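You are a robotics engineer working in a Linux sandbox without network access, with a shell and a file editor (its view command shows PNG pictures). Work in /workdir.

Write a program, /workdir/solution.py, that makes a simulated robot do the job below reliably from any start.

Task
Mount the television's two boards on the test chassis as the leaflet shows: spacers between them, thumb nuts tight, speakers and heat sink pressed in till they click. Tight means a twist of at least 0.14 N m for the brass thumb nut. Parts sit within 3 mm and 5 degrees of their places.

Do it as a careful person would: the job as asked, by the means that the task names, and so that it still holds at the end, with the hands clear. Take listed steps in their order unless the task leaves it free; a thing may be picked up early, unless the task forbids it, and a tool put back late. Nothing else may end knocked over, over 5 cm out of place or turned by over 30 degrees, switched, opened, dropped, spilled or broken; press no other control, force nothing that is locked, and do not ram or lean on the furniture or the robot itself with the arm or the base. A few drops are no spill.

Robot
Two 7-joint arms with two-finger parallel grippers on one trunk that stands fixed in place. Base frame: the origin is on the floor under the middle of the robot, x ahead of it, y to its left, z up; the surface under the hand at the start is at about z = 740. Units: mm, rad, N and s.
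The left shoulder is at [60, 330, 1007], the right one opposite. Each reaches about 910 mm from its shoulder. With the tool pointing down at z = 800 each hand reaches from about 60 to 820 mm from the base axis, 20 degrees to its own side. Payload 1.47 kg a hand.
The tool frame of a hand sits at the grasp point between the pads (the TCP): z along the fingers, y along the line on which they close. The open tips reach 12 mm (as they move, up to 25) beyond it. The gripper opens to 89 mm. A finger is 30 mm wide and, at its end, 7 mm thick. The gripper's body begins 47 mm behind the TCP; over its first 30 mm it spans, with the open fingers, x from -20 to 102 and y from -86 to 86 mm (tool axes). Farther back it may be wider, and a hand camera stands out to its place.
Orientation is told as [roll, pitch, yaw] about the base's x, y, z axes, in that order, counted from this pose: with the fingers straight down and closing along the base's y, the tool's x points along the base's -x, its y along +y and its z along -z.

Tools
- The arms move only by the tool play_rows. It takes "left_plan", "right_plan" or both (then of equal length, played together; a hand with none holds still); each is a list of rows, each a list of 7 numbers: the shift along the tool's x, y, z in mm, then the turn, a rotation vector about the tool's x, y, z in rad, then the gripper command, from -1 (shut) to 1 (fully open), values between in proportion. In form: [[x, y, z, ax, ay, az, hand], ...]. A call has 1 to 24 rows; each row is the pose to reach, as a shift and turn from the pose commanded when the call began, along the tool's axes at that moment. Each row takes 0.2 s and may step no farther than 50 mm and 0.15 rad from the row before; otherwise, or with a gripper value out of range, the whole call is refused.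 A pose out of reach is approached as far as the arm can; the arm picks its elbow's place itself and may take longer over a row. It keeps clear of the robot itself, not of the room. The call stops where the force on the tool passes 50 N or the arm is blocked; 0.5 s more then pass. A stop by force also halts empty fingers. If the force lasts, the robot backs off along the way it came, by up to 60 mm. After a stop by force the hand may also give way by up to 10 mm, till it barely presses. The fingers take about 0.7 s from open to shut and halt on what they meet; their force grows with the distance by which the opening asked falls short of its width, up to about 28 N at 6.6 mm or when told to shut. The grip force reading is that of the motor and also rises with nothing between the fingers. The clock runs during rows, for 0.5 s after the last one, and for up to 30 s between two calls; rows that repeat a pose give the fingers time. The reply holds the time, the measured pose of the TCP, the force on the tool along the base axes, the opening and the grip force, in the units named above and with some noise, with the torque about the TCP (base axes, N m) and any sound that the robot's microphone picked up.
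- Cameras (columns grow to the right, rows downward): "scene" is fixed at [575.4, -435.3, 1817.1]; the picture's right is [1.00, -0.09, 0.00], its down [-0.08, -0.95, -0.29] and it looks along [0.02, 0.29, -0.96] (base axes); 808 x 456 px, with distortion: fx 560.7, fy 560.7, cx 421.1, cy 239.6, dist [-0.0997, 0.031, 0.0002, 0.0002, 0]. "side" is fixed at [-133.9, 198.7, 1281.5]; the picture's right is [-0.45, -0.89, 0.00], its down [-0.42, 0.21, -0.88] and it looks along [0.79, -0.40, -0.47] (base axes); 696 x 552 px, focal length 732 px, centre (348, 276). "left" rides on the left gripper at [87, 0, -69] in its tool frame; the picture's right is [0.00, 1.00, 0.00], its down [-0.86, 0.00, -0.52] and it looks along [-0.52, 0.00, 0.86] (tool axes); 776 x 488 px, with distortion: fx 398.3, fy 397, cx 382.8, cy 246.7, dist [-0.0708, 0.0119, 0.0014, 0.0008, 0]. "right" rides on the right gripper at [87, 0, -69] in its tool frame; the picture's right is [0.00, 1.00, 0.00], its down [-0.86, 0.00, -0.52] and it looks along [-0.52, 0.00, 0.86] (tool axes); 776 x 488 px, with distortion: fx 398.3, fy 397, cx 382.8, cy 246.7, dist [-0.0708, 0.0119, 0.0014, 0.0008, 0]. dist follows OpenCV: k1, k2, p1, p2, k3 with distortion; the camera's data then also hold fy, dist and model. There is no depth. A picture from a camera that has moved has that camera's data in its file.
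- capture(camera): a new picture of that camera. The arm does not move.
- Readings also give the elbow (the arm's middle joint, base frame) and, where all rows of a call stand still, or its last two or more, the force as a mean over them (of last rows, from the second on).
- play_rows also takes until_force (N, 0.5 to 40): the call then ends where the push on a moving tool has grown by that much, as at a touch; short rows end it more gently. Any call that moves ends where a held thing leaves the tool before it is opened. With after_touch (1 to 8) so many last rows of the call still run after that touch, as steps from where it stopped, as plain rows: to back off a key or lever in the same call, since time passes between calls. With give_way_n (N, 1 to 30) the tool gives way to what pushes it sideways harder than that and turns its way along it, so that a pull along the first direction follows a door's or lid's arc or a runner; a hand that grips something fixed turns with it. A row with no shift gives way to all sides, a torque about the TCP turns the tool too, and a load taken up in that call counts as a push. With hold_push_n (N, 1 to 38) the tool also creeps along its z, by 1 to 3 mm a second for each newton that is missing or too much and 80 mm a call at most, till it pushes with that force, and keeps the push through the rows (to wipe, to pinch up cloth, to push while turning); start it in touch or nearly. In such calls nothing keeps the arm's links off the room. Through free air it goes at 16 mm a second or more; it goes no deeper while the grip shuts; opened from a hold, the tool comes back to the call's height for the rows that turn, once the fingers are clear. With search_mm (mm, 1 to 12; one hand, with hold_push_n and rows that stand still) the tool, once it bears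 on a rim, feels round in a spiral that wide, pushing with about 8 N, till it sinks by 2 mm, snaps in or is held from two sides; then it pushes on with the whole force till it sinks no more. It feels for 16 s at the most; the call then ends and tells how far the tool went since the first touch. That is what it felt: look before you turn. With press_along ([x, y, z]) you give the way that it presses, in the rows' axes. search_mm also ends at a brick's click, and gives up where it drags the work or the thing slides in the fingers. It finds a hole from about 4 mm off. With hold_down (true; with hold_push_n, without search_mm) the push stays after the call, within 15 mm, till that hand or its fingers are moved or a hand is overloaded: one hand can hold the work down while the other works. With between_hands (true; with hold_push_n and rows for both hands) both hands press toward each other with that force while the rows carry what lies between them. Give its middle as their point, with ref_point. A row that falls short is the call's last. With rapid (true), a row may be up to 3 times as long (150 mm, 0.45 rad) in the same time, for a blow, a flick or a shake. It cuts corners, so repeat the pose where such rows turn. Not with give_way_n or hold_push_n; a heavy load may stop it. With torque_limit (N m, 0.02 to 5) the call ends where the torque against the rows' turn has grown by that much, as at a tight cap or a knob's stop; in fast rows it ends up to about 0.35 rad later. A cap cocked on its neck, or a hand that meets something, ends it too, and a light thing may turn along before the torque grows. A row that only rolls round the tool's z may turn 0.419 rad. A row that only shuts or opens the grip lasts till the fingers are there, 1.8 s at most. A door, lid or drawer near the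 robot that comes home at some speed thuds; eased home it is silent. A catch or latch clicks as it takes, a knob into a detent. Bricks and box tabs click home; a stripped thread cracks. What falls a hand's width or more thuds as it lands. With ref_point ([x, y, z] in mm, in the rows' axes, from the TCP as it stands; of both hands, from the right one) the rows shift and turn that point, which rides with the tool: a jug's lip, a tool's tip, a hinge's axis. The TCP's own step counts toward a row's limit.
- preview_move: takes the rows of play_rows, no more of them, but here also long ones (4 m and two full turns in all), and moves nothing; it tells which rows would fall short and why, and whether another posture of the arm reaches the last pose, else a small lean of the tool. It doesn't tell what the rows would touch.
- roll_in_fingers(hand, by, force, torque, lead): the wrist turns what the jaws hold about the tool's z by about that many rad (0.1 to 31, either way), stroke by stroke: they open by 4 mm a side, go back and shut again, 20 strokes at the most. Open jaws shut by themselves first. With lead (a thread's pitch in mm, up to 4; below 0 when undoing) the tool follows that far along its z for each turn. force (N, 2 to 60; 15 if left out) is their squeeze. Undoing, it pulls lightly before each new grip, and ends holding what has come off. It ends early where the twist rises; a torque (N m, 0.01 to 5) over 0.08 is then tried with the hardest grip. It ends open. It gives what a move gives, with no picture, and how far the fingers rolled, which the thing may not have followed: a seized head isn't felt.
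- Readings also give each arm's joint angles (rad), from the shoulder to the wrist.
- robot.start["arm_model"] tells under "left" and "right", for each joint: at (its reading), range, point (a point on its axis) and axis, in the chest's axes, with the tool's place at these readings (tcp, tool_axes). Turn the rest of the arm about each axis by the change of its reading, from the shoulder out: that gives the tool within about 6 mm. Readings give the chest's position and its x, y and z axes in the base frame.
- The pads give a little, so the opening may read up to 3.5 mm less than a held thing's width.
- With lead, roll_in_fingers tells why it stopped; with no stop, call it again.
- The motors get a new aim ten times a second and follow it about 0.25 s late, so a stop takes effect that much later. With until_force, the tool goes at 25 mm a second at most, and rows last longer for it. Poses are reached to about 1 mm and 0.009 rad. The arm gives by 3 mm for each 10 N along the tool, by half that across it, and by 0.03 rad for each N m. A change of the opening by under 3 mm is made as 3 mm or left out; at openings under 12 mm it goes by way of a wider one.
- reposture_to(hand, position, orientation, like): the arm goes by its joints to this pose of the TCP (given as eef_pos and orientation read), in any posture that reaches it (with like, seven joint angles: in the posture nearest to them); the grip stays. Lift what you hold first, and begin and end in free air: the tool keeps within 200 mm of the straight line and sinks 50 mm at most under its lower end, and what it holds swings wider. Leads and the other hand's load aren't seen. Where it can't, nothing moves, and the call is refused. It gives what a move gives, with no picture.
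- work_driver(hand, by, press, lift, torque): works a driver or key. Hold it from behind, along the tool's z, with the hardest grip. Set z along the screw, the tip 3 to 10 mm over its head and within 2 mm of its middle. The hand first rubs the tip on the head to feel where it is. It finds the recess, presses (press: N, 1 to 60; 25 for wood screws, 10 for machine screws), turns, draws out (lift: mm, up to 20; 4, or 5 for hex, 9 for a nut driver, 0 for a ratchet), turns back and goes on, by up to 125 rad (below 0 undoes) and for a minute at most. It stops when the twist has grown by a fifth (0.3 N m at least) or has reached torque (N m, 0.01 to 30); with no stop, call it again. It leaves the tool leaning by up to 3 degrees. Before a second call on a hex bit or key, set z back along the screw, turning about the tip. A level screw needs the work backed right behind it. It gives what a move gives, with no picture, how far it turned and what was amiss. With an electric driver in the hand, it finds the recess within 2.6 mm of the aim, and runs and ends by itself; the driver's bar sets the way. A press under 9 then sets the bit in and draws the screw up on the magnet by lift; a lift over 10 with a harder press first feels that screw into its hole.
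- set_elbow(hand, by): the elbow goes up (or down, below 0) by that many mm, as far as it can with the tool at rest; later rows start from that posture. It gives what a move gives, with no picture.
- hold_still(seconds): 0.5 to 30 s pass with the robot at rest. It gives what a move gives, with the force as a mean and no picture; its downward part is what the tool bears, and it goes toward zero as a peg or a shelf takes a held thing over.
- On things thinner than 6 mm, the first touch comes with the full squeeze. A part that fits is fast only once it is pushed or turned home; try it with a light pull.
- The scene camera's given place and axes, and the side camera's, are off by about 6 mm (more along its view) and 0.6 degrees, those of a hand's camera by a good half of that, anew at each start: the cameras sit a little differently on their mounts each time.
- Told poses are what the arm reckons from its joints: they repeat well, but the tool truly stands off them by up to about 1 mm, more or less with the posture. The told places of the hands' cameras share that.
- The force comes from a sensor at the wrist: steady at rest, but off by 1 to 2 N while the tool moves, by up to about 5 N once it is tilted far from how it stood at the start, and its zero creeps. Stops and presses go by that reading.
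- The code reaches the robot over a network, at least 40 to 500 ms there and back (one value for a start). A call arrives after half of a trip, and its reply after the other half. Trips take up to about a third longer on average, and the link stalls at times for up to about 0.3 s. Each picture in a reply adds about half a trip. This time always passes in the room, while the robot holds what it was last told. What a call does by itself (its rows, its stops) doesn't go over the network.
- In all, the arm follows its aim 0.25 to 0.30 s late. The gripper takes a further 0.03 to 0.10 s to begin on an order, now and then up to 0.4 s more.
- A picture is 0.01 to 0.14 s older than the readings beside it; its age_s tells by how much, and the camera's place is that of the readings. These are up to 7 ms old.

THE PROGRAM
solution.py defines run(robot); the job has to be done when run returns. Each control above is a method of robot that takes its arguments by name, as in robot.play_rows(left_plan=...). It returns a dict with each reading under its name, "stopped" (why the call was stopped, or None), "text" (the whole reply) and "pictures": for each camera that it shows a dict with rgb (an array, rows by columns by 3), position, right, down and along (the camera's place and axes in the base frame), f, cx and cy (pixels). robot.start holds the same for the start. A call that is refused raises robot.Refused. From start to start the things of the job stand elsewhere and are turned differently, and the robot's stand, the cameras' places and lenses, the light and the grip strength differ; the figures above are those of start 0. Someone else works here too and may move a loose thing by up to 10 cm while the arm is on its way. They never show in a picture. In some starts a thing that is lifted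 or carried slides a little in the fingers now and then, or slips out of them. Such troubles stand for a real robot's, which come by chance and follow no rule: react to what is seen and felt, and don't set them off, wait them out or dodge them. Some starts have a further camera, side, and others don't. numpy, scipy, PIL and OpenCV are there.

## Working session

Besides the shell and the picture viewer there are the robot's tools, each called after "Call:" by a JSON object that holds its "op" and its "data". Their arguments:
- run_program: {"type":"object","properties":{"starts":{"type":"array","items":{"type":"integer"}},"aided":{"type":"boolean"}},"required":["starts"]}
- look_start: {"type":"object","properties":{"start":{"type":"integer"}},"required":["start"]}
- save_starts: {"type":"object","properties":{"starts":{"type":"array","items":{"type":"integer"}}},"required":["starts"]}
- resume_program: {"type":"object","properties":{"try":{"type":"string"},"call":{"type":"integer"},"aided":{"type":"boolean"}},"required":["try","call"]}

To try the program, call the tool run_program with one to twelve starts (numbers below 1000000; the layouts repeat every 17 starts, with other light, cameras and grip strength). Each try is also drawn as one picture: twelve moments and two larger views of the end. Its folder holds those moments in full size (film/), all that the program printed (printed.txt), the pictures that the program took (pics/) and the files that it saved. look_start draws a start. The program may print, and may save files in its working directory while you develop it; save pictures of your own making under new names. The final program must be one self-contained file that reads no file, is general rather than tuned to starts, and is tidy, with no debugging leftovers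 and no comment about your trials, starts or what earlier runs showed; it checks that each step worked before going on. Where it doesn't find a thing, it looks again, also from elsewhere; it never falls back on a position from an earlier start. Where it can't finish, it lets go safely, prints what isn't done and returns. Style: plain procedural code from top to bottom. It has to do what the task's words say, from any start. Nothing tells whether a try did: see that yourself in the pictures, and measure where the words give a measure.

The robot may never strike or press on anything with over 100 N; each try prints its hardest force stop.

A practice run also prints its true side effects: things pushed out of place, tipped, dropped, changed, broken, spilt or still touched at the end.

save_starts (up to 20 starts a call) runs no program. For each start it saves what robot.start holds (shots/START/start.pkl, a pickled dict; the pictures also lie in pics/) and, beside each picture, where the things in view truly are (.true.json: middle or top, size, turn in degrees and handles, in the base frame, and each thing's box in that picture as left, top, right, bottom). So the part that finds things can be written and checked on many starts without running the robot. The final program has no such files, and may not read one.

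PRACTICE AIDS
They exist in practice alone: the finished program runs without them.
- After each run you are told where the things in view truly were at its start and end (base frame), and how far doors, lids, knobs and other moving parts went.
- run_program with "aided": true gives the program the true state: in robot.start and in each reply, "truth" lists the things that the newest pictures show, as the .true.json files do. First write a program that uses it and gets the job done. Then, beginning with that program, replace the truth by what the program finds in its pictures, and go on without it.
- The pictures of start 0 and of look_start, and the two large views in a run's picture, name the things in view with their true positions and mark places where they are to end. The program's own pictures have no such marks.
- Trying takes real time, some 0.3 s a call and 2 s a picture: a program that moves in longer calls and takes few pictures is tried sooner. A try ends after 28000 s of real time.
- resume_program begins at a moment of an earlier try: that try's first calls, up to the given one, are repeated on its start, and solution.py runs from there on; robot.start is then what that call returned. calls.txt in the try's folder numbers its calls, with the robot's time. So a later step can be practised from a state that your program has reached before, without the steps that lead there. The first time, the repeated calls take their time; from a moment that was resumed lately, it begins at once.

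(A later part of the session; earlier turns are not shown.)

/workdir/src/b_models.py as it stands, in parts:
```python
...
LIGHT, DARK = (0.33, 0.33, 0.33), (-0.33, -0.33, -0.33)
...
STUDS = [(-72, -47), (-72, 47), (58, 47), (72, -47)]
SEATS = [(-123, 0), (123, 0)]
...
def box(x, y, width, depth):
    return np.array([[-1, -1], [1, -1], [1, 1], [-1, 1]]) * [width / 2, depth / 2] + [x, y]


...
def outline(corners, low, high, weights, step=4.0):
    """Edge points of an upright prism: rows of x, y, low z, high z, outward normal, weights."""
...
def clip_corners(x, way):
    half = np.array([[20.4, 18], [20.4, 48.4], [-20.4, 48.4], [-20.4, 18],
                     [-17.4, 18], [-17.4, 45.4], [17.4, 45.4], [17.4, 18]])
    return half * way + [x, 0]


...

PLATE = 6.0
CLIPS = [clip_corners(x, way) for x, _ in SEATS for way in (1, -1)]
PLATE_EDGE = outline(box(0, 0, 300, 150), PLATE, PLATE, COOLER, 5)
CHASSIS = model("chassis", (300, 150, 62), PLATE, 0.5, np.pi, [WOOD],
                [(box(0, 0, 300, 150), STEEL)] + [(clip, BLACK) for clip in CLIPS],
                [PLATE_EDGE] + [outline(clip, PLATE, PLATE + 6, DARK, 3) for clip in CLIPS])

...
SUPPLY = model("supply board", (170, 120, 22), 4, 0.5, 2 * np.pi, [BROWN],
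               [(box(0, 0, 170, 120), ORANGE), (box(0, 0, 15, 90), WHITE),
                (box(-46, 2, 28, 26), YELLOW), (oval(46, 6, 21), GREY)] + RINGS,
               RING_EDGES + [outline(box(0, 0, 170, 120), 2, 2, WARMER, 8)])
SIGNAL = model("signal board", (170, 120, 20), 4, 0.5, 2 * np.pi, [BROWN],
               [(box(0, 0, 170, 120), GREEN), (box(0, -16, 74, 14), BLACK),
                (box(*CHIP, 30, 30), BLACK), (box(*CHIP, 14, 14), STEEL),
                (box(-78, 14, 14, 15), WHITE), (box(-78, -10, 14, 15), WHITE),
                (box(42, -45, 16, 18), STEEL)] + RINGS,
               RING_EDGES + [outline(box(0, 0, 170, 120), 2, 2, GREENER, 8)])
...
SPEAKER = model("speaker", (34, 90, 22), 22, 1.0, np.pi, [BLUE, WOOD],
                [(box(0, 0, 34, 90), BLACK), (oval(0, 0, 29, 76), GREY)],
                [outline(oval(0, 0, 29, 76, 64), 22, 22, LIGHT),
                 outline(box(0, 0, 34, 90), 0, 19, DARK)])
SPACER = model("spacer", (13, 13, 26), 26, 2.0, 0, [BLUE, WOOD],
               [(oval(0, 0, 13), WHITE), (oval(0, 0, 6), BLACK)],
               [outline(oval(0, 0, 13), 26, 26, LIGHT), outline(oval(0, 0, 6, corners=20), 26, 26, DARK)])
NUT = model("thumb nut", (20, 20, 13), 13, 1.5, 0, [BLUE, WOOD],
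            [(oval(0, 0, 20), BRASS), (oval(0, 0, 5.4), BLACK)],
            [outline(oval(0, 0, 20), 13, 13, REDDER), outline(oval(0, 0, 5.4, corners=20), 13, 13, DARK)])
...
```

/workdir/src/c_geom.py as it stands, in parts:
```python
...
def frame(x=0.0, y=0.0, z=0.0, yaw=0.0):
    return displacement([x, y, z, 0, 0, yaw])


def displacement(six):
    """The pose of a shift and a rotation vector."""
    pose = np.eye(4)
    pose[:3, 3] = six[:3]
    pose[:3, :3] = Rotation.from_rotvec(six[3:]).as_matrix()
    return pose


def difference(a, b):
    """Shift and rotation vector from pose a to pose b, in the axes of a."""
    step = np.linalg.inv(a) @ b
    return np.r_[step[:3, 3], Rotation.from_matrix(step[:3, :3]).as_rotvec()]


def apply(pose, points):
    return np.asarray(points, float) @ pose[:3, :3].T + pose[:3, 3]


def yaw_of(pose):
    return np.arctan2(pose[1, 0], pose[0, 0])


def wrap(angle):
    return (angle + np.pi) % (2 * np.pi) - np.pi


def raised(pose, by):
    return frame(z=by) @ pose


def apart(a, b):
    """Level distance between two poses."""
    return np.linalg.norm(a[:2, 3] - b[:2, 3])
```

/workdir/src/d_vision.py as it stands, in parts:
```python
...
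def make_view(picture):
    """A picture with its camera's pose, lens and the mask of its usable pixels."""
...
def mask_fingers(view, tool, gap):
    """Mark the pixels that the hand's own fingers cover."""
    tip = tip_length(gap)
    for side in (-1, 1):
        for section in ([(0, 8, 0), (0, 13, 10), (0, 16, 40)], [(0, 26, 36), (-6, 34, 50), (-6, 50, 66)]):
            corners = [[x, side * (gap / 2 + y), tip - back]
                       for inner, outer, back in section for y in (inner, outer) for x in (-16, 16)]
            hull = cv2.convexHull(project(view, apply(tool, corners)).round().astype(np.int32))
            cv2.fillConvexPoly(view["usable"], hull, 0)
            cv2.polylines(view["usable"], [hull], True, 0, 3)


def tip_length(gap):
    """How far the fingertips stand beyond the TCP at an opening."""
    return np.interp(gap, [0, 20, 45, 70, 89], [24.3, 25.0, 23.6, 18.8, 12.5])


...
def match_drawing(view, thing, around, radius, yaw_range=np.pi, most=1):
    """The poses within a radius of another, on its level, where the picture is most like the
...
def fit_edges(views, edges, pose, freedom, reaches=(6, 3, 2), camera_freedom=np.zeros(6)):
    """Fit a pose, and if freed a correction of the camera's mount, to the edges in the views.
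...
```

```bash
cd /workdir; python3 - <<'E'
import re
s=open('src/b_models.py').read()
s=s.replace("""[[20.4, 18], [20.4, 48.4], [-20.4, 48.4], [-20.4, 18],
                     [-17.4, 18], [-17.4, 45.4], [17.4, 45.4], [17.4, 18]]""","""[[20.9, 18.4], [20.9, 49], [-20.9, 49], [-20.9, 18.4],
                     [-18.1, 18.4], [-18.1, 46.2], [18.1, 46.2], [18.1, 18.4]]""")
s=s.replace("PLATE = 6.0","PLATE = 8.0").replace("PLATE + 6, DARK","PLATE + 5, DARK").replace("outline(box(0, 0, 300, 150), PLATE","outline(box(0, 0, 299.3, 149), PLATE")
open('src/b_models.py','w').write(s)
s=open('src/d_vision.py').read()
s=s.replace("""([(0, 8, 0), (0, 13, 10), (0, 16, 40)], [(0, 26, 36), (-6, 34, 50), (-6, 50, 66)])""","""([(0, 7, 0), (0, 11, 10), (0, 13, 40)], [(0, 20, 45), (0, 24, 56), (0, 40, 72)])""").replace("for x in (-16, 16)","for x in (-15, 15)").replace("True, 0, 3)","True, 0, 2)")
open('src/d_vision.py','w').write(s)
E
cat > src/e_motion.py <<'E'
# ---------------------------------------------------------------- the arms

ARM_LENGTH, WRIST_BACK, WRIST_OFFSET = 648.0, 247.0, 76.0
FINGER_HALF_WIDTH = 15.0
SHUT = 0.0


class Trouble(Exception):
    """A step can't be done."""


def make_rig(robot):
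    """Everything that is known about the robot, to be passed from step to step."""
    start = robot.start
    chest = np.array(start["chest position"], float)
    rig = dict(robot=robot, now=start, aim={}, opening={}, shoulder={}, heard="")
    for hand in ("left", "right"):
        rig["aim"][hand] = tool_pose(rig, hand)
        rig["opening"][hand] = start[hand + "_finger_gap"]
        rig["shoulder"][hand] = chest + start["arm_model"][hand]["point"][0]
    rig["told_mount"] = np.linalg.inv(tool_pose(rig)) @ make_view(start["pictures"]["right"])["camera"]
    rig["correction"] = np.eye(4)
    return rig


def tool_pose(rig, hand="right"):
    pose = frame(*rig["now"][hand + "_eef_pos"])
    turn = Rotation.from_euler("xyz", rig["now"][hand + "_orientation"]).as_matrix()
    pose[:3, :3] = turn @ np.diag([-1.0, 1.0, -1.0])
    return pose


def finger_gap(rig, hand="right"):
    return rig["now"][hand + "_finger_gap"]


def tool_frame(point, side, tilt=0.0):
    """The tool at a point with its camera toward the bearing `side` and its fingers pointing
    down, swung toward that side by `tilt`."""
    return frame(*point, side) @ displacement([0, 0, 0, 0, -tilt, 0]) @ np.diag([1.0, -1.0, -1.0, 1.0])


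def bearing(rig, point, hand="right"):
    x, y = np.asarray(point)[:2] - rig["shoulder"][hand][:2]
    return np.arctan2(y, x)


def spare_reach(rig, tool, hand="right"):
    """How far the arm is from being stretched at a pose of the tool."""
    back = tool[:3, 3] - WRIST_BACK * tool[:3, 2] - rig["shoulder"][hand]
    along = back @ tool[:3, 2]
    return ARM_LENGTH - np.hypot(along, np.linalg.norm(back - along * tool[:3, 2]) - WRIST_OFFSET)


def command(rig, control, **arguments):
    reply = getattr(rig["robot"], control)(**arguments)
    rig["now"] = reply
    rig["heard"] += " ".join(str(value) for key, value in reply.items() if "sound" in key)
    return reply


def play(rig, poses, hand="right", **options):
    """Lead the tool through poses, a row each. Returns why it was stopped, or None."""
    grip = float(np.interp(rig["opening"][hand], [0, 21.5, 44.8, 88.8], [-1, -0.5, 0, 1]))
    for first in range(0, len(poses), 20):
        part = poses[first:first + 20]
        rows = [[*map(float, difference(rig["aim"][hand], pose)), grip] for pose in part]
        stopped = command(rig, "play_rows", **{hand + "_plan": rows}, **options)["stopped"]
        rig["aim"][hand] = tool_pose(rig, hand) if stopped or "hold_push_n" in options else part[-1]
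        if stopped:
            return stopped
    return None


def swing_and_side(tool):
    """A tool's orientation as its swing from pointing down and the bearing of its camera."""
    axis = np.cross([0, 0, -1.0], tool[:3, 2])
    swing = axis / (np.linalg.norm(axis) + 1e-12) * np.arccos(np.clip(-tool[2, 2], -1, 1))
    x, y, _ = Rotation.from_rotvec(-swing).apply(tool[:3, 0].copy())
    return swing, np.arctan2(y, x)


def path_to(rig, goal, hand, step):
    """Poses on the straight line to a goal, turning the way that keeps the wrist in its range."""
    start = rig["aim"][hand]
    (swing_0, side_0), (swing_1, side_1) = swing_and_side(start), swing_and_side(goal)
    turn = wrap(side_1 - side_0)
    if abs(turn) > 0.5:
        wound = rig["now"][hand + "_joint angles"][6] * (-1 if hand == "right" else 1)
        sweep = bearing(rig, goal[:3, 3], hand) - bearing(rig, start[:3, 3], hand)
        turn = wrap(wound + turn - sweep) - wound + sweep
    angle = np.hypot(turn, np.linalg.norm(swing_1 - swing_0))
    count = max(1, int(np.ceil(max(np.linalg.norm(goal[:3, 3] - start[:3, 3]) / step, angle / 0.12))))
    return [displacement([*(start[:3, 3] + t * (goal[:3, 3] - start[:3, 3])), *(swing_0 + t * (swing_1 - swing_0))])
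            @ tool_frame((0, 0, 0), side_0 + t * turn) for t in np.arange(1, count + 1) / count]


def move(rig, goal, hand="right", step=35.0):
    """Go through free air to a pose and see that the tool got there."""
    for _ in range(3):
        stopped = play(rig, path_to(rig, goal, hand, step), hand)
        miss = difference(goal, tool_pose(rig, hand))
        if not stopped and np.linalg.norm(miss[:3]) < 1.5 and np.linalg.norm(miss[3:]) < 0.02:
            return
        if stopped:
            raise Trouble(f"the {hand} arm was stopped on its way: {stopped}")
        rig["aim"][hand] = tool_pose(rig, hand)
    raise Trouble(f"the {hand} arm can't reach {goal[:3, 3].round()}")


def feel(rig, goal, force, hand="right", step=2.5):
    """Go slowly toward a pose; returns whether something was touched on the way."""
    return bool(play(rig, path_to(rig, goal, hand, step), hand, until_force=force))


def rise(rig, height, hand="right"):
    """Go straight up until the TCP is at least that high."""
    aim = rig["aim"][hand]
    if aim[2, 3] < height - 1:
        move(rig, raised(aim, height - aim[2, 3]), hand, step=20)


def travel(rig, goal, hand="right"):
    """Go to a pose over the top of everything on the bench."""
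    height = rig["table"] + 125
    if apart(rig["aim"][hand], goal) > 12 or np.linalg.norm(difference(rig["aim"][hand], goal)[3:]) > 0.2:
        rise(rig, height, hand)
        if goal[2, 3] < height - 1:
            move(rig, raised(goal, height - goal[2, 3]), hand)
    move(rig, goal, hand, step=35 if goal[2, 3] >= height - 1 else 15)


def set_fingers(rig, opening, hand="right"):
    if opening != rig["opening"][hand]:
        rig["opening"][hand] = opening
        play(rig, [rig["aim"][hand]], hand)


def look(rig):
    """A view from the right hand's camera."""
    view = make_view(rig["robot"].capture(camera="right")["pictures"]["right"])
    view["tool"] = view["camera"] @ np.linalg.inv(rig["told_mount"])
    view["camera"] = view["camera"] @ rig["correction"]
    mask_fingers(view, view["tool"], finger_gap(rig))
    return view


E
cat > dev_run1.py <<'E'
import pickle
np.set_printoptions(precision=2,suppress=True,linewidth=200)
LOG=[]
def snap(rig,tag):
    v=look(rig); LOG.append(dict(v,tag=tag,gap=finger_gap(rig),rgb=v['rgb'].round().astype(np.uint8),usable=v['usable'].astype(np.uint8))); return v
def info(rig,tag):
    r=rig['now']; print(f"  [{r['time_s']}] {tag}",(r['stopped'] or '')[:70],r['right_eef_pos'],r['right_contact_force'],r['right_torque'],r['right_finger_gap'],{k:v for k,v in r.items() if not k.startswith(('left','right','chest')) and k not in('stopped','text','time_s','pictures','truth')})
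def tpose(t): return frame(*t['centre'][:2],t['foot_top_z'][0],np.radians(t['yaw']))
def grip_pose(P,xy,low,side,tilt,gap):
    tip=apply(P,[*xy,low+15*np.sin(tilt)])
    return tool_frame(tip,yaw_of(P)+side,tilt)@frame(z=-tip_length(gap))
def pick(rig,th,P,xy,low,side,tilt,width,extra,free):
    set_fingers(rig,width+extra)
    G=grip_pose(P,xy,low,side,tilt,width)
    travel(rig,raised(G,55))
    v=snap(rig,'hover '+th['name'])
    m=match_drawing(v,th,P,8,0.1)
    P2,_,q,n=fit_edges([v],th['edges'],m[0][1],[3,3,0,0,0,.1 if th['turn'] else 0]); print(th['name'],m[0][0],q,n,difference(P,P2)); P=P2
    G=grip_pose(P,xy,low,side,tilt,width)
    move(rig,raised(G,22),step=15); feel(rig,G,6,step=4); info(rig,'down')
    set_fingers(rig,0); info(rig,'shut')
    v=snap(rig,'shut '+th['name'])
    H0=np.linalg.inv(v['tool'])@P
    P2,_,q,n=fit_edges([v],th['edges'],P,free); print('  shut',q,n,difference(P,P2))
    move(rig,raised(G,20),step=5); rise(rig,865); info(rig,'up')
    return H0
def inhand(rig,th,H0,free):
    v=snap(rig,'held '+th['name']); P=v['tool']@H0
    P2,_,q,n=fit_edges([v],th['edges'],P,free); d=difference(P,P2); print('  held',round(q,2),n,d[:3],1000*d[3:])
    return np.linalg.inv(v['tool'])@P2
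def align(rig,H,target):
    for i in range(4):
        e=target[:3,3]-(tool_pose(rig)@H)[:3,3]
        if np.linalg.norm(e[:2])<0.3: break
        play(rig,[frame(*e)@rig['aim']['right']])
    d=difference(target,tool_pose(rig)@H); print('  align',i,d[:3],1000*d[3:])
def lower(rig,H,target,force,tag):
    z=(tool_pose(rig)@H)[2,3]
    t=feel(rig,raised(rig['aim']['right'],target[2,3]-z),force); info(rig,tag); print('     foot at',difference(target,tool_pose(rig)@H)[:3],(tool_pose(rig)@H)[2,3]); return t
def run(robot):
    try: run_(robot)
    finally: pickle.dump(LOG,open('log.pkl','wb'))
def run_(robot):
    rig=make_rig(robot); rig['table']=740.
    T=robot.start['truth']; get=lambda n:[tpose(t) for t in T if n in t['name']]
    C=get('chassis')[0]; u=yaw_of(C)
    move(rig,frame(250,400,1100)@np.diag([-1.,1,-1,1]),'left')
    views=[]
    for side,xy in ((160,(0,0)),(90,(0,0)),(20,(0,0)),(90,(-60,30)),(90,(60,30))):
        travel(rig,tool_frame(apply(C,[*xy,170]),u+np.radians(side))); views.append(snap(rig,'cal'))
    C,corr,q,n=fit_edges(views,CHASSIS['edges'],C,[10,10,0,0,0,.1],(14,8,4,2,2),[4,4,6,.01,.01,.01]); d=difference(np.eye(4),corr); print('cal',d[:3],1000*d[3:],q,n,C[:3,3])
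    for v in views:
        v['camera']=v['camera']@corr; P,_,q,n=fit_edges([v],CHASSIS['edges'],C,[3,3,0,0,0,.1]); print('   ',difference(C,P)*[1,1,1,1e3,1e3,1e3],q)
    rig['correction']=corr
    def chassis(C,edges):
        travel(rig,tool_frame(apply(C,[0,20,170]),yaw_of(C)+np.pi/2)); v=snap(rig,'chassis')
        P,_,q,n=fit_edges([v],edges,C,[3,3,0,0,0,.1]); print('chassis',difference(C,P)*[1,1,1,1e3,1e3,1e3],q,n); return P
    for k,(P,seat) in enumerate(zip(get('speaker'),SEATS)):
        free=[.5,2,.5,.02,.01,.03]
        H=pick(rig,SPEAKER,P,(0,0),7,np.pi/2,0,34,14,free)
        tg=C@frame(*seat,PLATE)
        travel(rig,raised(tg,25)@np.linalg.inv(H)); H=inhand(rig,SPEAKER,H,free)
        move(rig,raised(tg,8)@np.linalg.inv(H),step=10); align(rig,H,raised(tg,8))
        lower(rig,H,raised(tg,-2),5,'touch')
        for f in (12,20,30):
            play(rig,[rig['aim']['right']]*6,hold_push_n=f); info(rig,f'push {f}'); print('     foot',(tool_pose(rig)@H)[2,3])
        move(rig,raised(tg,0.3)@np.linalg.inv(H)); info(rig,'unload')
        set_fingers(rig,46); rise(rig,865)
    C=chassis(C,PLATE_EDGE)
    def board(th,P,xy,low,side,tilt,width,extra,z):
        free=[2,2,2,.05,.05,.05]
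        H=pick(rig,th,P,xy,low,side,tilt,width,extra,free)
        tg=raised(C,z); up=raised(C,62+15)
        travel(rig,up@np.linalg.inv(H)); H=inhand(rig,th,H,free)
        up=raised(C,62+3); move(rig,up@np.linalg.inv(H),step=10); align(rig,H,up)
        lower(rig,H,raised(C,52),8,'enter')
        lower(rig,H,tg,8,'seat')
        snap(rig,'seated'); set_fingers(rig,width+extra); rise(rig,880)
        return H
    board(SUPPLY,get('orange')[0],(0,0),5,np.pi/2,np.radians(25),16,10,10)
    def small(th,P,stud,low,width,z):
        free=[2,.5,.2,.005,.01,0]
        P=frame(*P[:3,3],u+np.pi/2)
        H=pick(rig,th,P,(0,0),low,0,0,width,12,free)
        S=C@frame(*stud,62)
        travel(rig,raised(S,15)@np.linalg.inv(H)); H=inhand(rig,th,H,free)
        move(rig,raised(S,3)@np.linalg.inv(H),step=10); align(rig,H,raised(S,3))
        lower(rig,H,raised(S,-10),8,'enter')
        return H,S
    C=chassis(C,PLATE_EDGE)
    for P,stud in zip(get('spacer'),STUDS):
        H,S=small(SPACER,P,stud,12,13,0)
        lower(rig,H,raised(S,-48),8,'seat'); set_fingers(rig,21); rise(rig,865)
    C=chassis(C,PLATE_EDGE)
    board(SIGNAL,get('green')[0],(-10,-16),5,0,np.radians(30),14,14,35)
    C=chassis(C,PLATE_EDGE)
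    pickle.dump((C,corr),open('state.pkl','wb'))
    for P,stud in list(zip(get('nut'),STUDS))[:1]:
        H,S=small(NUT,P,stud,5,20,0)
        snap(rig,'nut')
E
cat > build.sh <<'E'
#!/bin/sh
cat src/[a-e]_*.py "$@" > solution.py
E
chmod +x build.sh; ./build.sh dev_run1.py
```

```text
(no output)
```

Call:
{"op": "run_program", "data": {"starts": [12], "aided": true}}

```text
start 12: the program crashed; ended at 41 s after 29 calls; force stops 0; side effects: tv speaker0 is still touched; picture: runs/008_start12/film.png
truly, at the start (base frame, mm): steel test chassis middle [482.0, -163.0, 771.0], turned -90.0 degrees; orange television supply board middle [362.0, -495.0, 771.0], turned -91.0 degrees; green television signal board middle [508.0, -497.0, 770.0], turned -91.0 degrees; white nylon spacer middle [460.0, 123.0, 761.0], turned -91.0 degrees; white nylon spacer middle [458.0, 31.0, 761.0], turned -91.0 degrees; white nylon spacer middle [410.0, 124.0, 761.0], turned -91.0 degrees; white nylon spacer middle [408.0, 32.0, 761.0], turned -91.0 degrees; brass thumb nut middle [409.0, 78.0, 754.0], turned -91.0 degrees; brass thumb nut middle [357.0, 125.0, 754.0], turned -91.0 degrees; brass thumb nut middle [356.0, 79.0, 754.0], turned -91.0 degrees; brass thumb nut middle [374.0, 15.0, 754.0], turned -70.0 degrees; finned heat sink middle [459.0, 77.0, 756.0], turned -91.0 degrees; black oblong speaker middle [542.0, 110.0, 759.0], turned -91.0 degrees; black oblong speaker middle [540.0, 40.0, 759.0], turned -91.0 degrees; pegged parts board middle [459.0, 77.0, 748.0], turned -91.0 degrees; white spinner cap middle [595.0, -264.0, 1378.0], turned -90.0 degrees
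truly, at the end (base frame, mm): steel test chassis middle [482.0, -163.0, 771.0], turned -90.0 degrees; orange television supply board middle [362.0, -495.0, 771.0], turned -91.0 degrees; green television signal board middle [508.0, -497.0, 770.0], turned -91.0 degrees; white nylon spacer middle [460.0, 123.0, 761.0], turned -91.0 degrees; white nylon spacer middle [458.0, 31.0, 761.0], turned -91.0 degrees; white nylon spacer middle [410.0, 124.0, 761.0], turned -91.0 degrees; white nylon spacer middle [408.0, 32.0, 761.0], turned -91.0 degrees; brass thumb nut middle [409.0, 78.0, 754.0], turned -91.0 degrees; brass thumb nut middle [357.0, 125.0, 754.0], turned -91.0 degrees; brass thumb nut middle [356.0, 79.0, 754.0], turned -91.0 degrees; brass thumb nut middle [373.0, 15.0, 754.0], turned -70.0 degrees; finned heat sink middle [459.0, 77.0, 756.0], turned -91.0 degrees; black oblong speaker middle [482.0, -38.0, 766.0], turned -91.0 degrees; black oblong speaker middle [540.0, 40.0, 759.0], turned -91.0 degrees; pegged parts board middle [459.0, 77.0, 748.0], turned -91.0 degrees; red t-shirt middle [741.0, 89.0, 772.0], its own corners (two of the hem, then the upper outer ends) [[737.0, 168.0, 741.0], [745.0, 96.0, 741.0], [643.0, 40.0, 741.0], [818.0, 144.0, 741.0]], the middle of its top edge [719.0, 6.0, 745.0], 20% lying open
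cal [ 0.96 -1.84 -7.7 ] [-0.68  0.45  0.5 ] 0.9530095036958818 1805 [ 481.14 -162.69  740.  ]
    [-0.05  0.11  0.    0.    0.   -0.56] 0.9829351535836177
    [-0.06  0.04  0.    0.    0.   -0.05] 0.9908256880733946
    [ 0.12  0.03  0.    0.    0.   -0.68] 0.9761092150170648
    [ 0.63 -0.07  0.    0.    0.    0.39] 0.9839449541284404
    [-0.77 -0.04  0.    0.    0.   -0.08] 0.981651376146789
speaker 0.733954 1.0 124 [ 0.03 -0.7   0.    0.    0.   -0.  ]
  [28.2] down  [541.1, 110.1, 779.0] [0.0, -0.1, -0.1] [0.0, 0.0, 0.01] 47.5 {}
  [29.9] shut  [541.3, 110.3, 779.6] [1.0, 0.4, 2.0] [0.02, 0.09, -0.01] 34.0 {}
  shut 0.9230769230769231 84 [-0.25 -1.2  -0.27 -0.01  0.   -0.  ]
  [33.2] up  [541.1, 110.0, 864.7] [0.3, -0.1, -1.1] [0.0, 0.04, 0.0] 34.0 {}
  held 0.54 49 [-0.06 -0.16 -1.32] [-34.88  15.52  18.7 ]
Traceback (most recent call last):
  File "solution.py", line 493, in run
    try: run_(robot)
         ~~~~^^^^^^^
  File "solution.py", line 515, in run_
    move(rig,raised(tg,8)@np.linalg.inv(H),step=10); align(rig,H,raised(tg,8))
    ~~~~^^^^^^^^^^^^^^^^^^^^^^^^^^^^^^^^^^^^^^^^^^^
  File "solution.py", line 413, in move
    raise Trouble(f"the {hand} arm can't reach {goal[:3, 3].round()}")
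<run_path>.Trouble: the right arm can't reach [479. -38. 789.]
```

```bash
cd /workdir; cat $(ls -d runs/* | tail -1)/printed.txt | cut -c1-230
```

```text
cal [ 0.96 -1.84 -7.7 ] [-0.68  0.45  0.5 ] 0.9530095036958818 1805 [ 481.14 -162.69  740.  ]
    [-0.05  0.11  0.    0.    0.   -0.56] 0.9829351535836177
    [-0.06  0.04  0.    0.    0.   -0.05] 0.9908256880733946
    [ 0.12  0.03  0.    0.    0.   -0.68] 0.9761092150170648
    [ 0.63 -0.07  0.    0.    0.    0.39] 0.9839449541284404
    [-0.77 -0.04  0.    0.    0.   -0.08] 0.981651376146789
speaker 0.733954 1.0 124 [ 0.03 -0.7   0.    0.    0.   -0.  ]
  [28.2] down  [541.1, 110.1, 779.0] [0.0, -0.1, -0.1] [0.0, 0.0, 0.01] 47.5 {}
  [29.9] shut  [541.3, 110.3, 779.6] [1.0, 0.4, 2.0] [0.02, 0.09, -0.01] 34.0 {}
  shut 0.9230769230769231 84 [-0.25 -1.2  -0.27 -0.01  0.   -0.  ]
  [33.2] up  [541.1, 110.0, 864.7] [0.3, -0.1, -1.1] [0.0, 0.04, 0.0] 34.0 {}
  held 0.54 49 [-0.06 -0.16 -1.32] [-34.88  15.52  18.7 ]
Traceback (most recent call last):
  File "solution.py", line 493, in run
    try: run_(robot)
         ~~~~^^^^^^^
  File "solution.py", line 515, in run_
    move(rig,raised(tg,8)@np.linalg.inv(H),step=10); align(rig,H,raised(tg,8))
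    ~~~~^^^^^^^^^^^^^^^^^^^^^^^^^^^^^^^^^^^^^^^^^^^
  File "solution.py", line 413, in move
    raise Trouble(f"the {hand} arm can't reach {goal[:3, 3].round()}")
<run_path>.Trouble: the right arm can't reach [479. -38. 789.]
```

```bash
cd /workdir && ls && wc -l src/*.py dev_*.py && cat build.sh
```

```text
__pycache__
build.sh
dev_ba.py
dev_chgeo.py
dev_geo.py
dev_layout.py
dev_mont.py
dev_run1.py
devlib.py
pics
runs
shots
solution.py
src
start0
v
   11 src/a_head.py
   91 src/b_models.py
   41 src/c_geom.py
  162 src/d_vision.py
  147 src/e_motion.py
   41 dev_ba.py
   37 dev_chgeo.py
   29 dev_geo.py
   16 dev_layout.py
   14 dev_mont.py
  100 dev_run1.py
  689 total
#!/bin/sh
cat src/[a-e]_*.py "$@" > solution.py
```

```bash
cd /workdir && cat src/a_head.py src/b_models.py src/c_geom.py
```

```text
"""Mount the television's two boards on the test chassis, in the order of the leaflet.

Lengths are in mm, angles in rad. A pose is a 4 x 4 matrix in the base frame. A thing's own
frame has its origin in the middle of its underside; on the chassis, the boards and their rest,
x runs along the chassis and y toward the two studs that stand closer together.
"""
import cv2
import numpy as np
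from scipy.optimize import least_squares
from scipy.spatial.transform import Rotation

# ---------------------------------------------------------------- what the things look like

WOOD, BLUE, BROWN = (190, 155, 110), (120, 155, 185), (105, 72, 50)
STEEL, BLACK, GREY, WHITE = (190, 190, 185), (38, 38, 38), (120, 120, 120), (232, 228, 218)
ORANGE, GREEN, BRASS, YELLOW = (205, 110, 30), (45, 125, 70), (205, 160, 55), (220, 180, 50)

# Weights of red, green and blue that make the inside of an outline brighter than the outside.
LIGHT, DARK = (0.33, 0.33, 0.33), (-0.33, -0.33, -0.33)
REDDER, BLUER, GREENER = (1, 0, 0), (0, 0, 1), (-1, 1, 0)
COOLER, WARMER = (-0.8, 0, 1), (0.8, 0, -1)

STUDS = [(-72, -47), (-72, 47), (58, 47), (72, -47)]
SEATS = [(-123, 0), (123, 0)]
CHIP = (4, 30)


def box(x, y, width, depth):
    return np.array([[-1, -1], [1, -1], [1, 1], [-1, 1]]) * [width / 2, depth / 2] + [x, y]


def oval(x, y, width, depth=None, corners=32):
    angles = np.arange(corners) * 2 * np.pi / corners
    return np.c_[x + width / 2 * np.cos(angles), y + (depth or width) / 2 * np.sin(angles)]


def outline(corners, low, high, weights, step=4.0):
    """Edge points of an upright prism: rows of x, y, low z, high z, outward normal, weights."""
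    rows = []
    for a, b in zip(corners, np.roll(corners, -1, axis=0)):
        length = np.linalg.norm(b - a)
        count = max(1, int(length / step))
        normal = np.array([b[1] - a[1], a[0] - b[0]]) / length
        rows += [[*(a + (b - a) * (i + 0.5) / count), low, high, *normal, *weights]
                 for i in range(count)]
    return np.array(rows)


def clip_corners(x, way):
    half = np.array([[20.9, 18.4], [20.9, 49], [-20.9, 49], [-20.9, 18.4],
                     [-18.1, 18.4], [-18.1, 46.2], [18.1, 46.2], [18.1, 18.4]])
    return half * way + [x, 0]


def model(name, size, level, scale, turn, ground, paint, edges):
    """A thing: its size, the height and pixels per mm of its drawing, the turn after which it
    looks the same (0 if it is round), what it lies on, its drawing and its edges."""
    return dict(name=name, size=np.array(size, float), level=level, scale=scale, turn=turn,
                ground=ground, paint=paint, edges=np.vstack(edges))


PLATE = 8.0
CLIPS = [clip_corners(x, way) for x, _ in SEATS for way in (1, -1)]
PLATE_EDGE = outline(box(0, 0, 299.3, 149), PLATE, PLATE, COOLER, 5)
CHASSIS = model("chassis", (300, 150, 62), PLATE, 0.5, np.pi, [WOOD],
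                [(box(0, 0, 300, 150), STEEL)] + [(clip, BLACK) for clip in CLIPS],
                [PLATE_EDGE] + [outline(clip, PLATE, PLATE + 5, DARK, 3) for clip in CLIPS])

RINGS = [(oval(x, y, 14), WHITE) for x, y in STUDS] + [(oval(x, y, 6), BLACK) for x, y in STUDS]
RING_EDGES = [outline(oval(x, y, 14), 2, 2, BLUER) for x, y in STUDS]
SUPPLY = model("supply board", (170, 120, 22), 4, 0.5, 2 * np.pi, [BROWN],
               [(box(0, 0, 170, 120), ORANGE), (box(0, 0, 15, 90), WHITE),
                (box(-46, 2, 28, 26), YELLOW), (oval(46, 6, 21), GREY)] + RINGS,
               RING_EDGES + [outline(box(0, 0, 170, 120), 2, 2, WARMER, 8)])
SIGNAL = model("signal board", (170, 120, 20), 4, 0.5, 2 * np.pi, [BROWN],
               [(box(0, 0, 170, 120), GREEN), (box(0, -16, 74, 14), BLACK),
                (box(*CHIP, 30, 30), BLACK), (box(*CHIP, 14, 14), STEEL),
                (box(-78, 14, 14, 15), WHITE), (box(-78, -10, 14, 15), WHITE),
                (box(42, -45, 16, 18), STEEL)] + RINGS,
               RING_EDGES + [outline(box(0, 0, 170, 120), 2, 2, GREENER, 8)])
REST = model("board rest", (200, 290, 20), 8, 0.5, np.pi, [WOOD],
             [(box(0, 0, 200, 290), BROWN)],
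             [outline(box(0, 0, 200, 290), 0, 8, DARK, 5)])
PARTS_BOARD = model("parts board", (140, 270, 8), 8, 0.3, np.pi, [WOOD],
                    [(box(0, 0, 140, 270), BLUE)],
                    [outline(box(0, 0, 140, 270), 0, 8, COOLER, 5)])

SPEAKER = model("speaker", (34, 90, 22), 22, 1.0, np.pi, [BLUE, WOOD],
                [(box(0, 0, 34, 90), BLACK), (oval(0, 0, 29, 76), GREY)],
                [outline(oval(0, 0, 29, 76, 64), 22, 22, LIGHT),
                 outline(box(0, 0, 34, 90), 0, 19, DARK)])
SPACER = model("spacer", (13, 13, 26), 26, 2.0, 0, [BLUE, WOOD],
               [(oval(0, 0, 13), WHITE), (oval(0, 0, 6), BLACK)],
               [outline(oval(0, 0, 13), 26, 26, LIGHT), outline(oval(0, 0, 6, corners=20), 26, 26, DARK)])
NUT = model("thumb nut", (20, 20, 13), 13, 1.5, 0, [BLUE, WOOD],
            [(oval(0, 0, 20), BRASS), (oval(0, 0, 5.4), BLACK)],
            [outline(oval(0, 0, 20), 13, 13, REDDER), outline(oval(0, 0, 5.4, corners=20), 13, 13, DARK)])
FINS = [box(x, 0, 1.9, 28) for x in np.linspace(-13.05, 13.05, 7)]
HEAT_SINK = model("heat sink", (28, 28, 16), 16, 2.0, np.pi, [BLUE, WOOD],
                  [(box(0, 0, 28, 28), (70, 70, 68))] + [(fin, STEEL) for fin in FINS],
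                  [outline(fin, 16, 16, REDDER, 5) for fin in FINS])

# ---------------------------------------------------------------- geometry

def frame(x=0.0, y=0.0, z=0.0, yaw=0.0):
    return displacement([x, y, z, 0, 0, yaw])


def displacement(six):
    """The pose of a shift and a rotation vector."""
    pose = np.eye(4)
    pose[:3, 3] = six[:3]
    pose[:3, :3] = Rotation.from_rotvec(six[3:]).as_matrix()
    return pose


def difference(a, b):
    """Shift and rotation vector from pose a to pose b, in the axes of a."""
    step = np.linalg.inv(a) @ b
    return np.r_[step[:3, 3], Rotation.from_matrix(step[:3, :3]).as_rotvec()]


def apply(pose, points):
    return np.asarray(points, float) @ pose[:3, :3].T + pose[:3, 3]


def yaw_of(pose):
    return np.arctan2(pose[1, 0], pose[0, 0])


def wrap(angle):
    return (angle + np.pi) % (2 * np.pi) - np.pi


def raised(pose, by):
    return frame(z=by) @ pose


def apart(a, b):
    """Level distance between two poses."""
    return np.linalg.norm(a[:2, 3] - b[:2, 3])
```

```bash
cd /workdir && cat src/d_vision.py
```

```text
# ---------------------------------------------------------------- vision

def make_view(picture):
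    """A picture with its camera's pose, lens and the mask of its usable pixels."""
    camera = np.eye(4)
    camera[:3] = np.c_[picture["right"], picture["down"], picture["along"], picture["position"]]
    rgb = cv2.GaussianBlur(np.asarray(picture["rgb"], np.float32), (0, 0), 0.7)
    return dict(rgb=rgb, camera=camera, usable=np.ones(rgb.shape[:2], np.float32),
                focal=np.array([picture["f"], picture.get("fy", picture["f"])]),
                centre=np.array([picture["cx"], picture["cy"]]),
                dist=np.array(picture.get("dist", np.zeros(5)), float))


def project(view, points, camera=None):
    """Pixels of points; those far outside the field of view land outside the picture."""
    local = apply(np.linalg.inv(view["camera"] if camera is None else camera), points)
    x, y = np.clip(local[..., :2] / np.maximum(local[..., 2:], 1.0), -1.5, 1.5).T
    k1, k2, p1, p2, k3 = view["dist"]
    r2 = x * x + y * y
    gain = 1 + r2 * (k1 + r2 * (k2 + r2 * k3))
    bent = np.array([x * gain + 2 * p1 * x * y + p2 * (r2 + 2 * x * x),
                     y * gain + 2 * p2 * x * y + p1 * (r2 + 2 * y * y)]).T
    return bent * view["focal"] + view["centre"]


def sample(image, pixels):
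    pixels = pixels.astype(np.float32)
    return cv2.remap(image, pixels[..., 0], pixels[..., 1], cv2.INTER_LINEAR)


def mask_fingers(view, tool, gap):
    """Mark the pixels that the hand's own fingers cover."""
    tip = tip_length(gap)
    for side in (-1, 1):
        for section in ([(0, 7, 0), (0, 11, 10), (0, 13, 40)], [(0, 20, 45), (0, 24, 56), (0, 40, 72)]):
            corners = [[x, side * (gap / 2 + y), tip - back]
                       for inner, outer, back in section for y in (inner, outer) for x in (-15, 15)]
            hull = cv2.convexHull(project(view, apply(tool, corners)).round().astype(np.int32))
            cv2.fillConvexPoly(view["usable"], hull, 0)
            cv2.polylines(view["usable"], [hull], True, 0, 2)


def tip_length(gap):
    """How far the fingertips stand beyond the TCP at an opening."""
    return np.interp(gap, [0, 20, 45, 70, 89], [24.3, 25.0, 23.6, 18.8, 12.5])


def colour_features(rgb):
    """Brightness and two hues, on which light and colour cast act mostly as offsets."""
    red, green, blue = np.moveaxis(rgb, -1, 0)
    total = red + green + blue + 40
    return np.dstack([np.log(total), 3 * (red - blue) / total,
                      3 * (2 * green - red - blue) / total]).astype(np.float32)


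def drawing(thing, ground):
    """The thing seen from above on a ground colour, as colour features."""
    fine = 4 * thing["scale"]
    width, depth = 2 * np.ceil((thing["size"][:2] * 0.53 + 2) * thing["scale"]).astype(int) + 1
    image = np.full((4 * depth, 4 * width, 3), ground, np.float32)
    for corners, colour in thing["paint"]:
        pixels = corners * fine + [2 * width - 0.5, 2 * depth - 0.5]
        cv2.fillPoly(image, [(pixels * 16).round().astype(np.int32)], colour, shift=4)
    image = cv2.resize(image, (width, depth), interpolation=cv2.INTER_AREA)
    return colour_features(cv2.GaussianBlur(image, (0, 0), 0.9))


def match_drawing(view, thing, around, radius, yaw_range=np.pi, most=1):
    """The poses within a radius of another, on its level, where the picture is most like the
    thing's drawing, as (likeness, pose), best first."""
    scale, diagonal = thing["scale"], np.linalg.norm(thing["size"][:2])
    half = int((radius + 0.55 * diagonal + 4) * scale)
    steps = np.arange(-half, half + 1) / scale
    grid = np.dstack([*np.meshgrid(steps, steps), np.full((len(steps),) * 2, thing["level"])])
    pixels = project(view, apply(around, grid))
    seen = sample(view["usable"], pixels) > 0.99
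    if seen.sum() < 0.5 * thing["size"][0] * thing["size"][1] * scale ** 2:
        return []
    top = colour_features(sample(view["rgb"], pixels))
    top[~seen] = np.median(top[seen], axis=0)
    drawings = [drawing(thing, ground) for ground in thing["ground"]]
    yaw_range = min(yaw_range, thing["turn"] / 2)
    best = np.full(top.shape[:2], -1.0, np.float32)
    best_yaw = np.zeros_like(best)
    for yaw in np.linspace(-yaw_range, yaw_range, 2 * int(np.ceil(yaw_range / 0.07)) + 1):
        turn = cv2.getRotationMatrix2D((half, half), np.degrees(yaw), 1)
        turned = cv2.warpAffine(top, turn, best.shape, borderMode=cv2.BORDER_REPLICATE)
        likeness = np.max([cv2.matchTemplate(turned, d, cv2.TM_CCOEFF_NORMED) for d in drawings], axis=0)
        likeness = np.pad(likeness, [(n // 2, n // 2) for n in drawings[0].shape[:2]])
        likeness = cv2.warpAffine(likeness, turn, best.shape, flags=cv2.INTER_LINEAR | cv2.WARP_INVERSE_MAP)
        best_yaw[likeness > best] = yaw
        best = np.maximum(best, likeness)
    best[~seen | (np.hypot(grid[..., 0], grid[..., 1]) > radius)] = -1
    found = []
    while len(found) < most and best.max() > 0.3:
        row, column = np.unravel_index(best.argmax(), best.shape)
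        found.append((best[row, column], around @ frame(steps[column], steps[row], 0, best_yaw[row, column])))
        cv2.circle(best, (int(column), int(row)), int(0.8 * thing["size"][:2].min() * scale), -1, -1)
    return found


def find_edges(view, edges, pose, camera, reach):
    """For a thing's edge points in view: the point, the pixel of the strongest fitting edge
    within reach, the direction across it, and whether there was such an edge."""
    eye = apply(np.linalg.inv(pose), camera[:3, 3])
    facing = np.sum((eye[:2] - edges[:, :2]) * edges[:, 4:6], axis=1) > 0
    points = np.c_[edges[:, :2], np.where(facing, edges[:, 2], edges[:, 3])]
    tangents = np.c_[-edges[:, 5], edges[:, 4], np.zeros(len(edges))]
    pixels = project(view, apply(pose, points), camera)
    along = project(view, apply(pose, points + 0.2 * tangents), camera) - pixels
    along /= np.linalg.norm(along, axis=1, keepdims=True) + 1e-9
    across = np.c_[-along[:, 1], along[:, 0]]
    offsets = np.arange(-reach - 1, reach + 1.1, 0.5)
    lines = pixels[:, None] + offsets[:, None] * across[:, None]
    profile = sum(sample(view["rgb"], lines + k * along[:, None]) for k in (-1, 0, 1)) / 3
    profile = np.einsum("nsc,nc->ns", profile, edges[:, 6:9])
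    slope = profile[:, :-2] - profile[:, 2:]
    inner = slope[:, 1:-1]
    peaks = (inner >= slope[:, :-2]) & (inner > slope[:, 2:])
    index = np.argmax(inner * peaks * np.exp(-0.5 * (offsets[2:-2] / reach) ** 2), axis=1)
    before, peak, after = (slope[np.arange(len(edges)), index + k] for k in (0, 1, 2))
    found = (peak > 3.5) & (peak >= before) & (peak > after)
    offset = offsets[index + 2] + 0.25 * (before - after) / np.minimum(before - 2 * peak + after, -1e-3)
    ends = pixels[:, None] + np.array([-2.0, 0, 2.0])[:, None] * across[:, None]
    seen = sample(view["usable"], ends).min(axis=1) > 0.99
    return points[seen], (pixels + offset[:, None] * across)[seen], across[seen], found[seen]


def fit_edges(views, edges, pose, freedom, reaches=(6, 3, 2), camera_freedom=np.zeros(6)):
    """Fit a pose, and if freed a correction of the camera's mount, to the edges in the views.

    The freedoms are the spreads to expect in the three shifts and turns, 0 for fixed. Returns
    the pose, the correction, the share of visible edge points that fit and their number."""
    spread = np.r_[freedom, camera_freedom]
    free = spread > 0

    def unpack(values):
        full = np.zeros(12)
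        full[free] = values * spread[free]
        return pose @ displacement(full[:6]), displacement(full[6:])

    def misses(values, matches):
        fitted, mount = unpack(values)
        return np.concatenate([
            np.sum((project(view, apply(fitted, points), view["camera"] @ mount) - pixels) * across, axis=1)[found]
            for view, (points, pixels, across, found) in zip(views, matches)])

    values = np.zeros(free.sum())
    for reach in reaches:
        fitted, mount = unpack(values)
        matches = [find_edges(view, edges, fitted, view["camera"] @ mount, reach) for view in views]
        soft = max(0.4, reach / 5)

        def cost(values):
            miss = misses(values, matches) / soft
            return np.r_[np.sign(miss) * np.sqrt(np.log1p(miss ** 2)), 0.7 * values]

        values = least_squares(cost, values, max_nfev=15).x
    good = int(np.sum(np.abs(misses(values, matches)) < 1.3))
    return *unpack(values), good / max(1, sum(len(match[0]) for match in matches)), good
```

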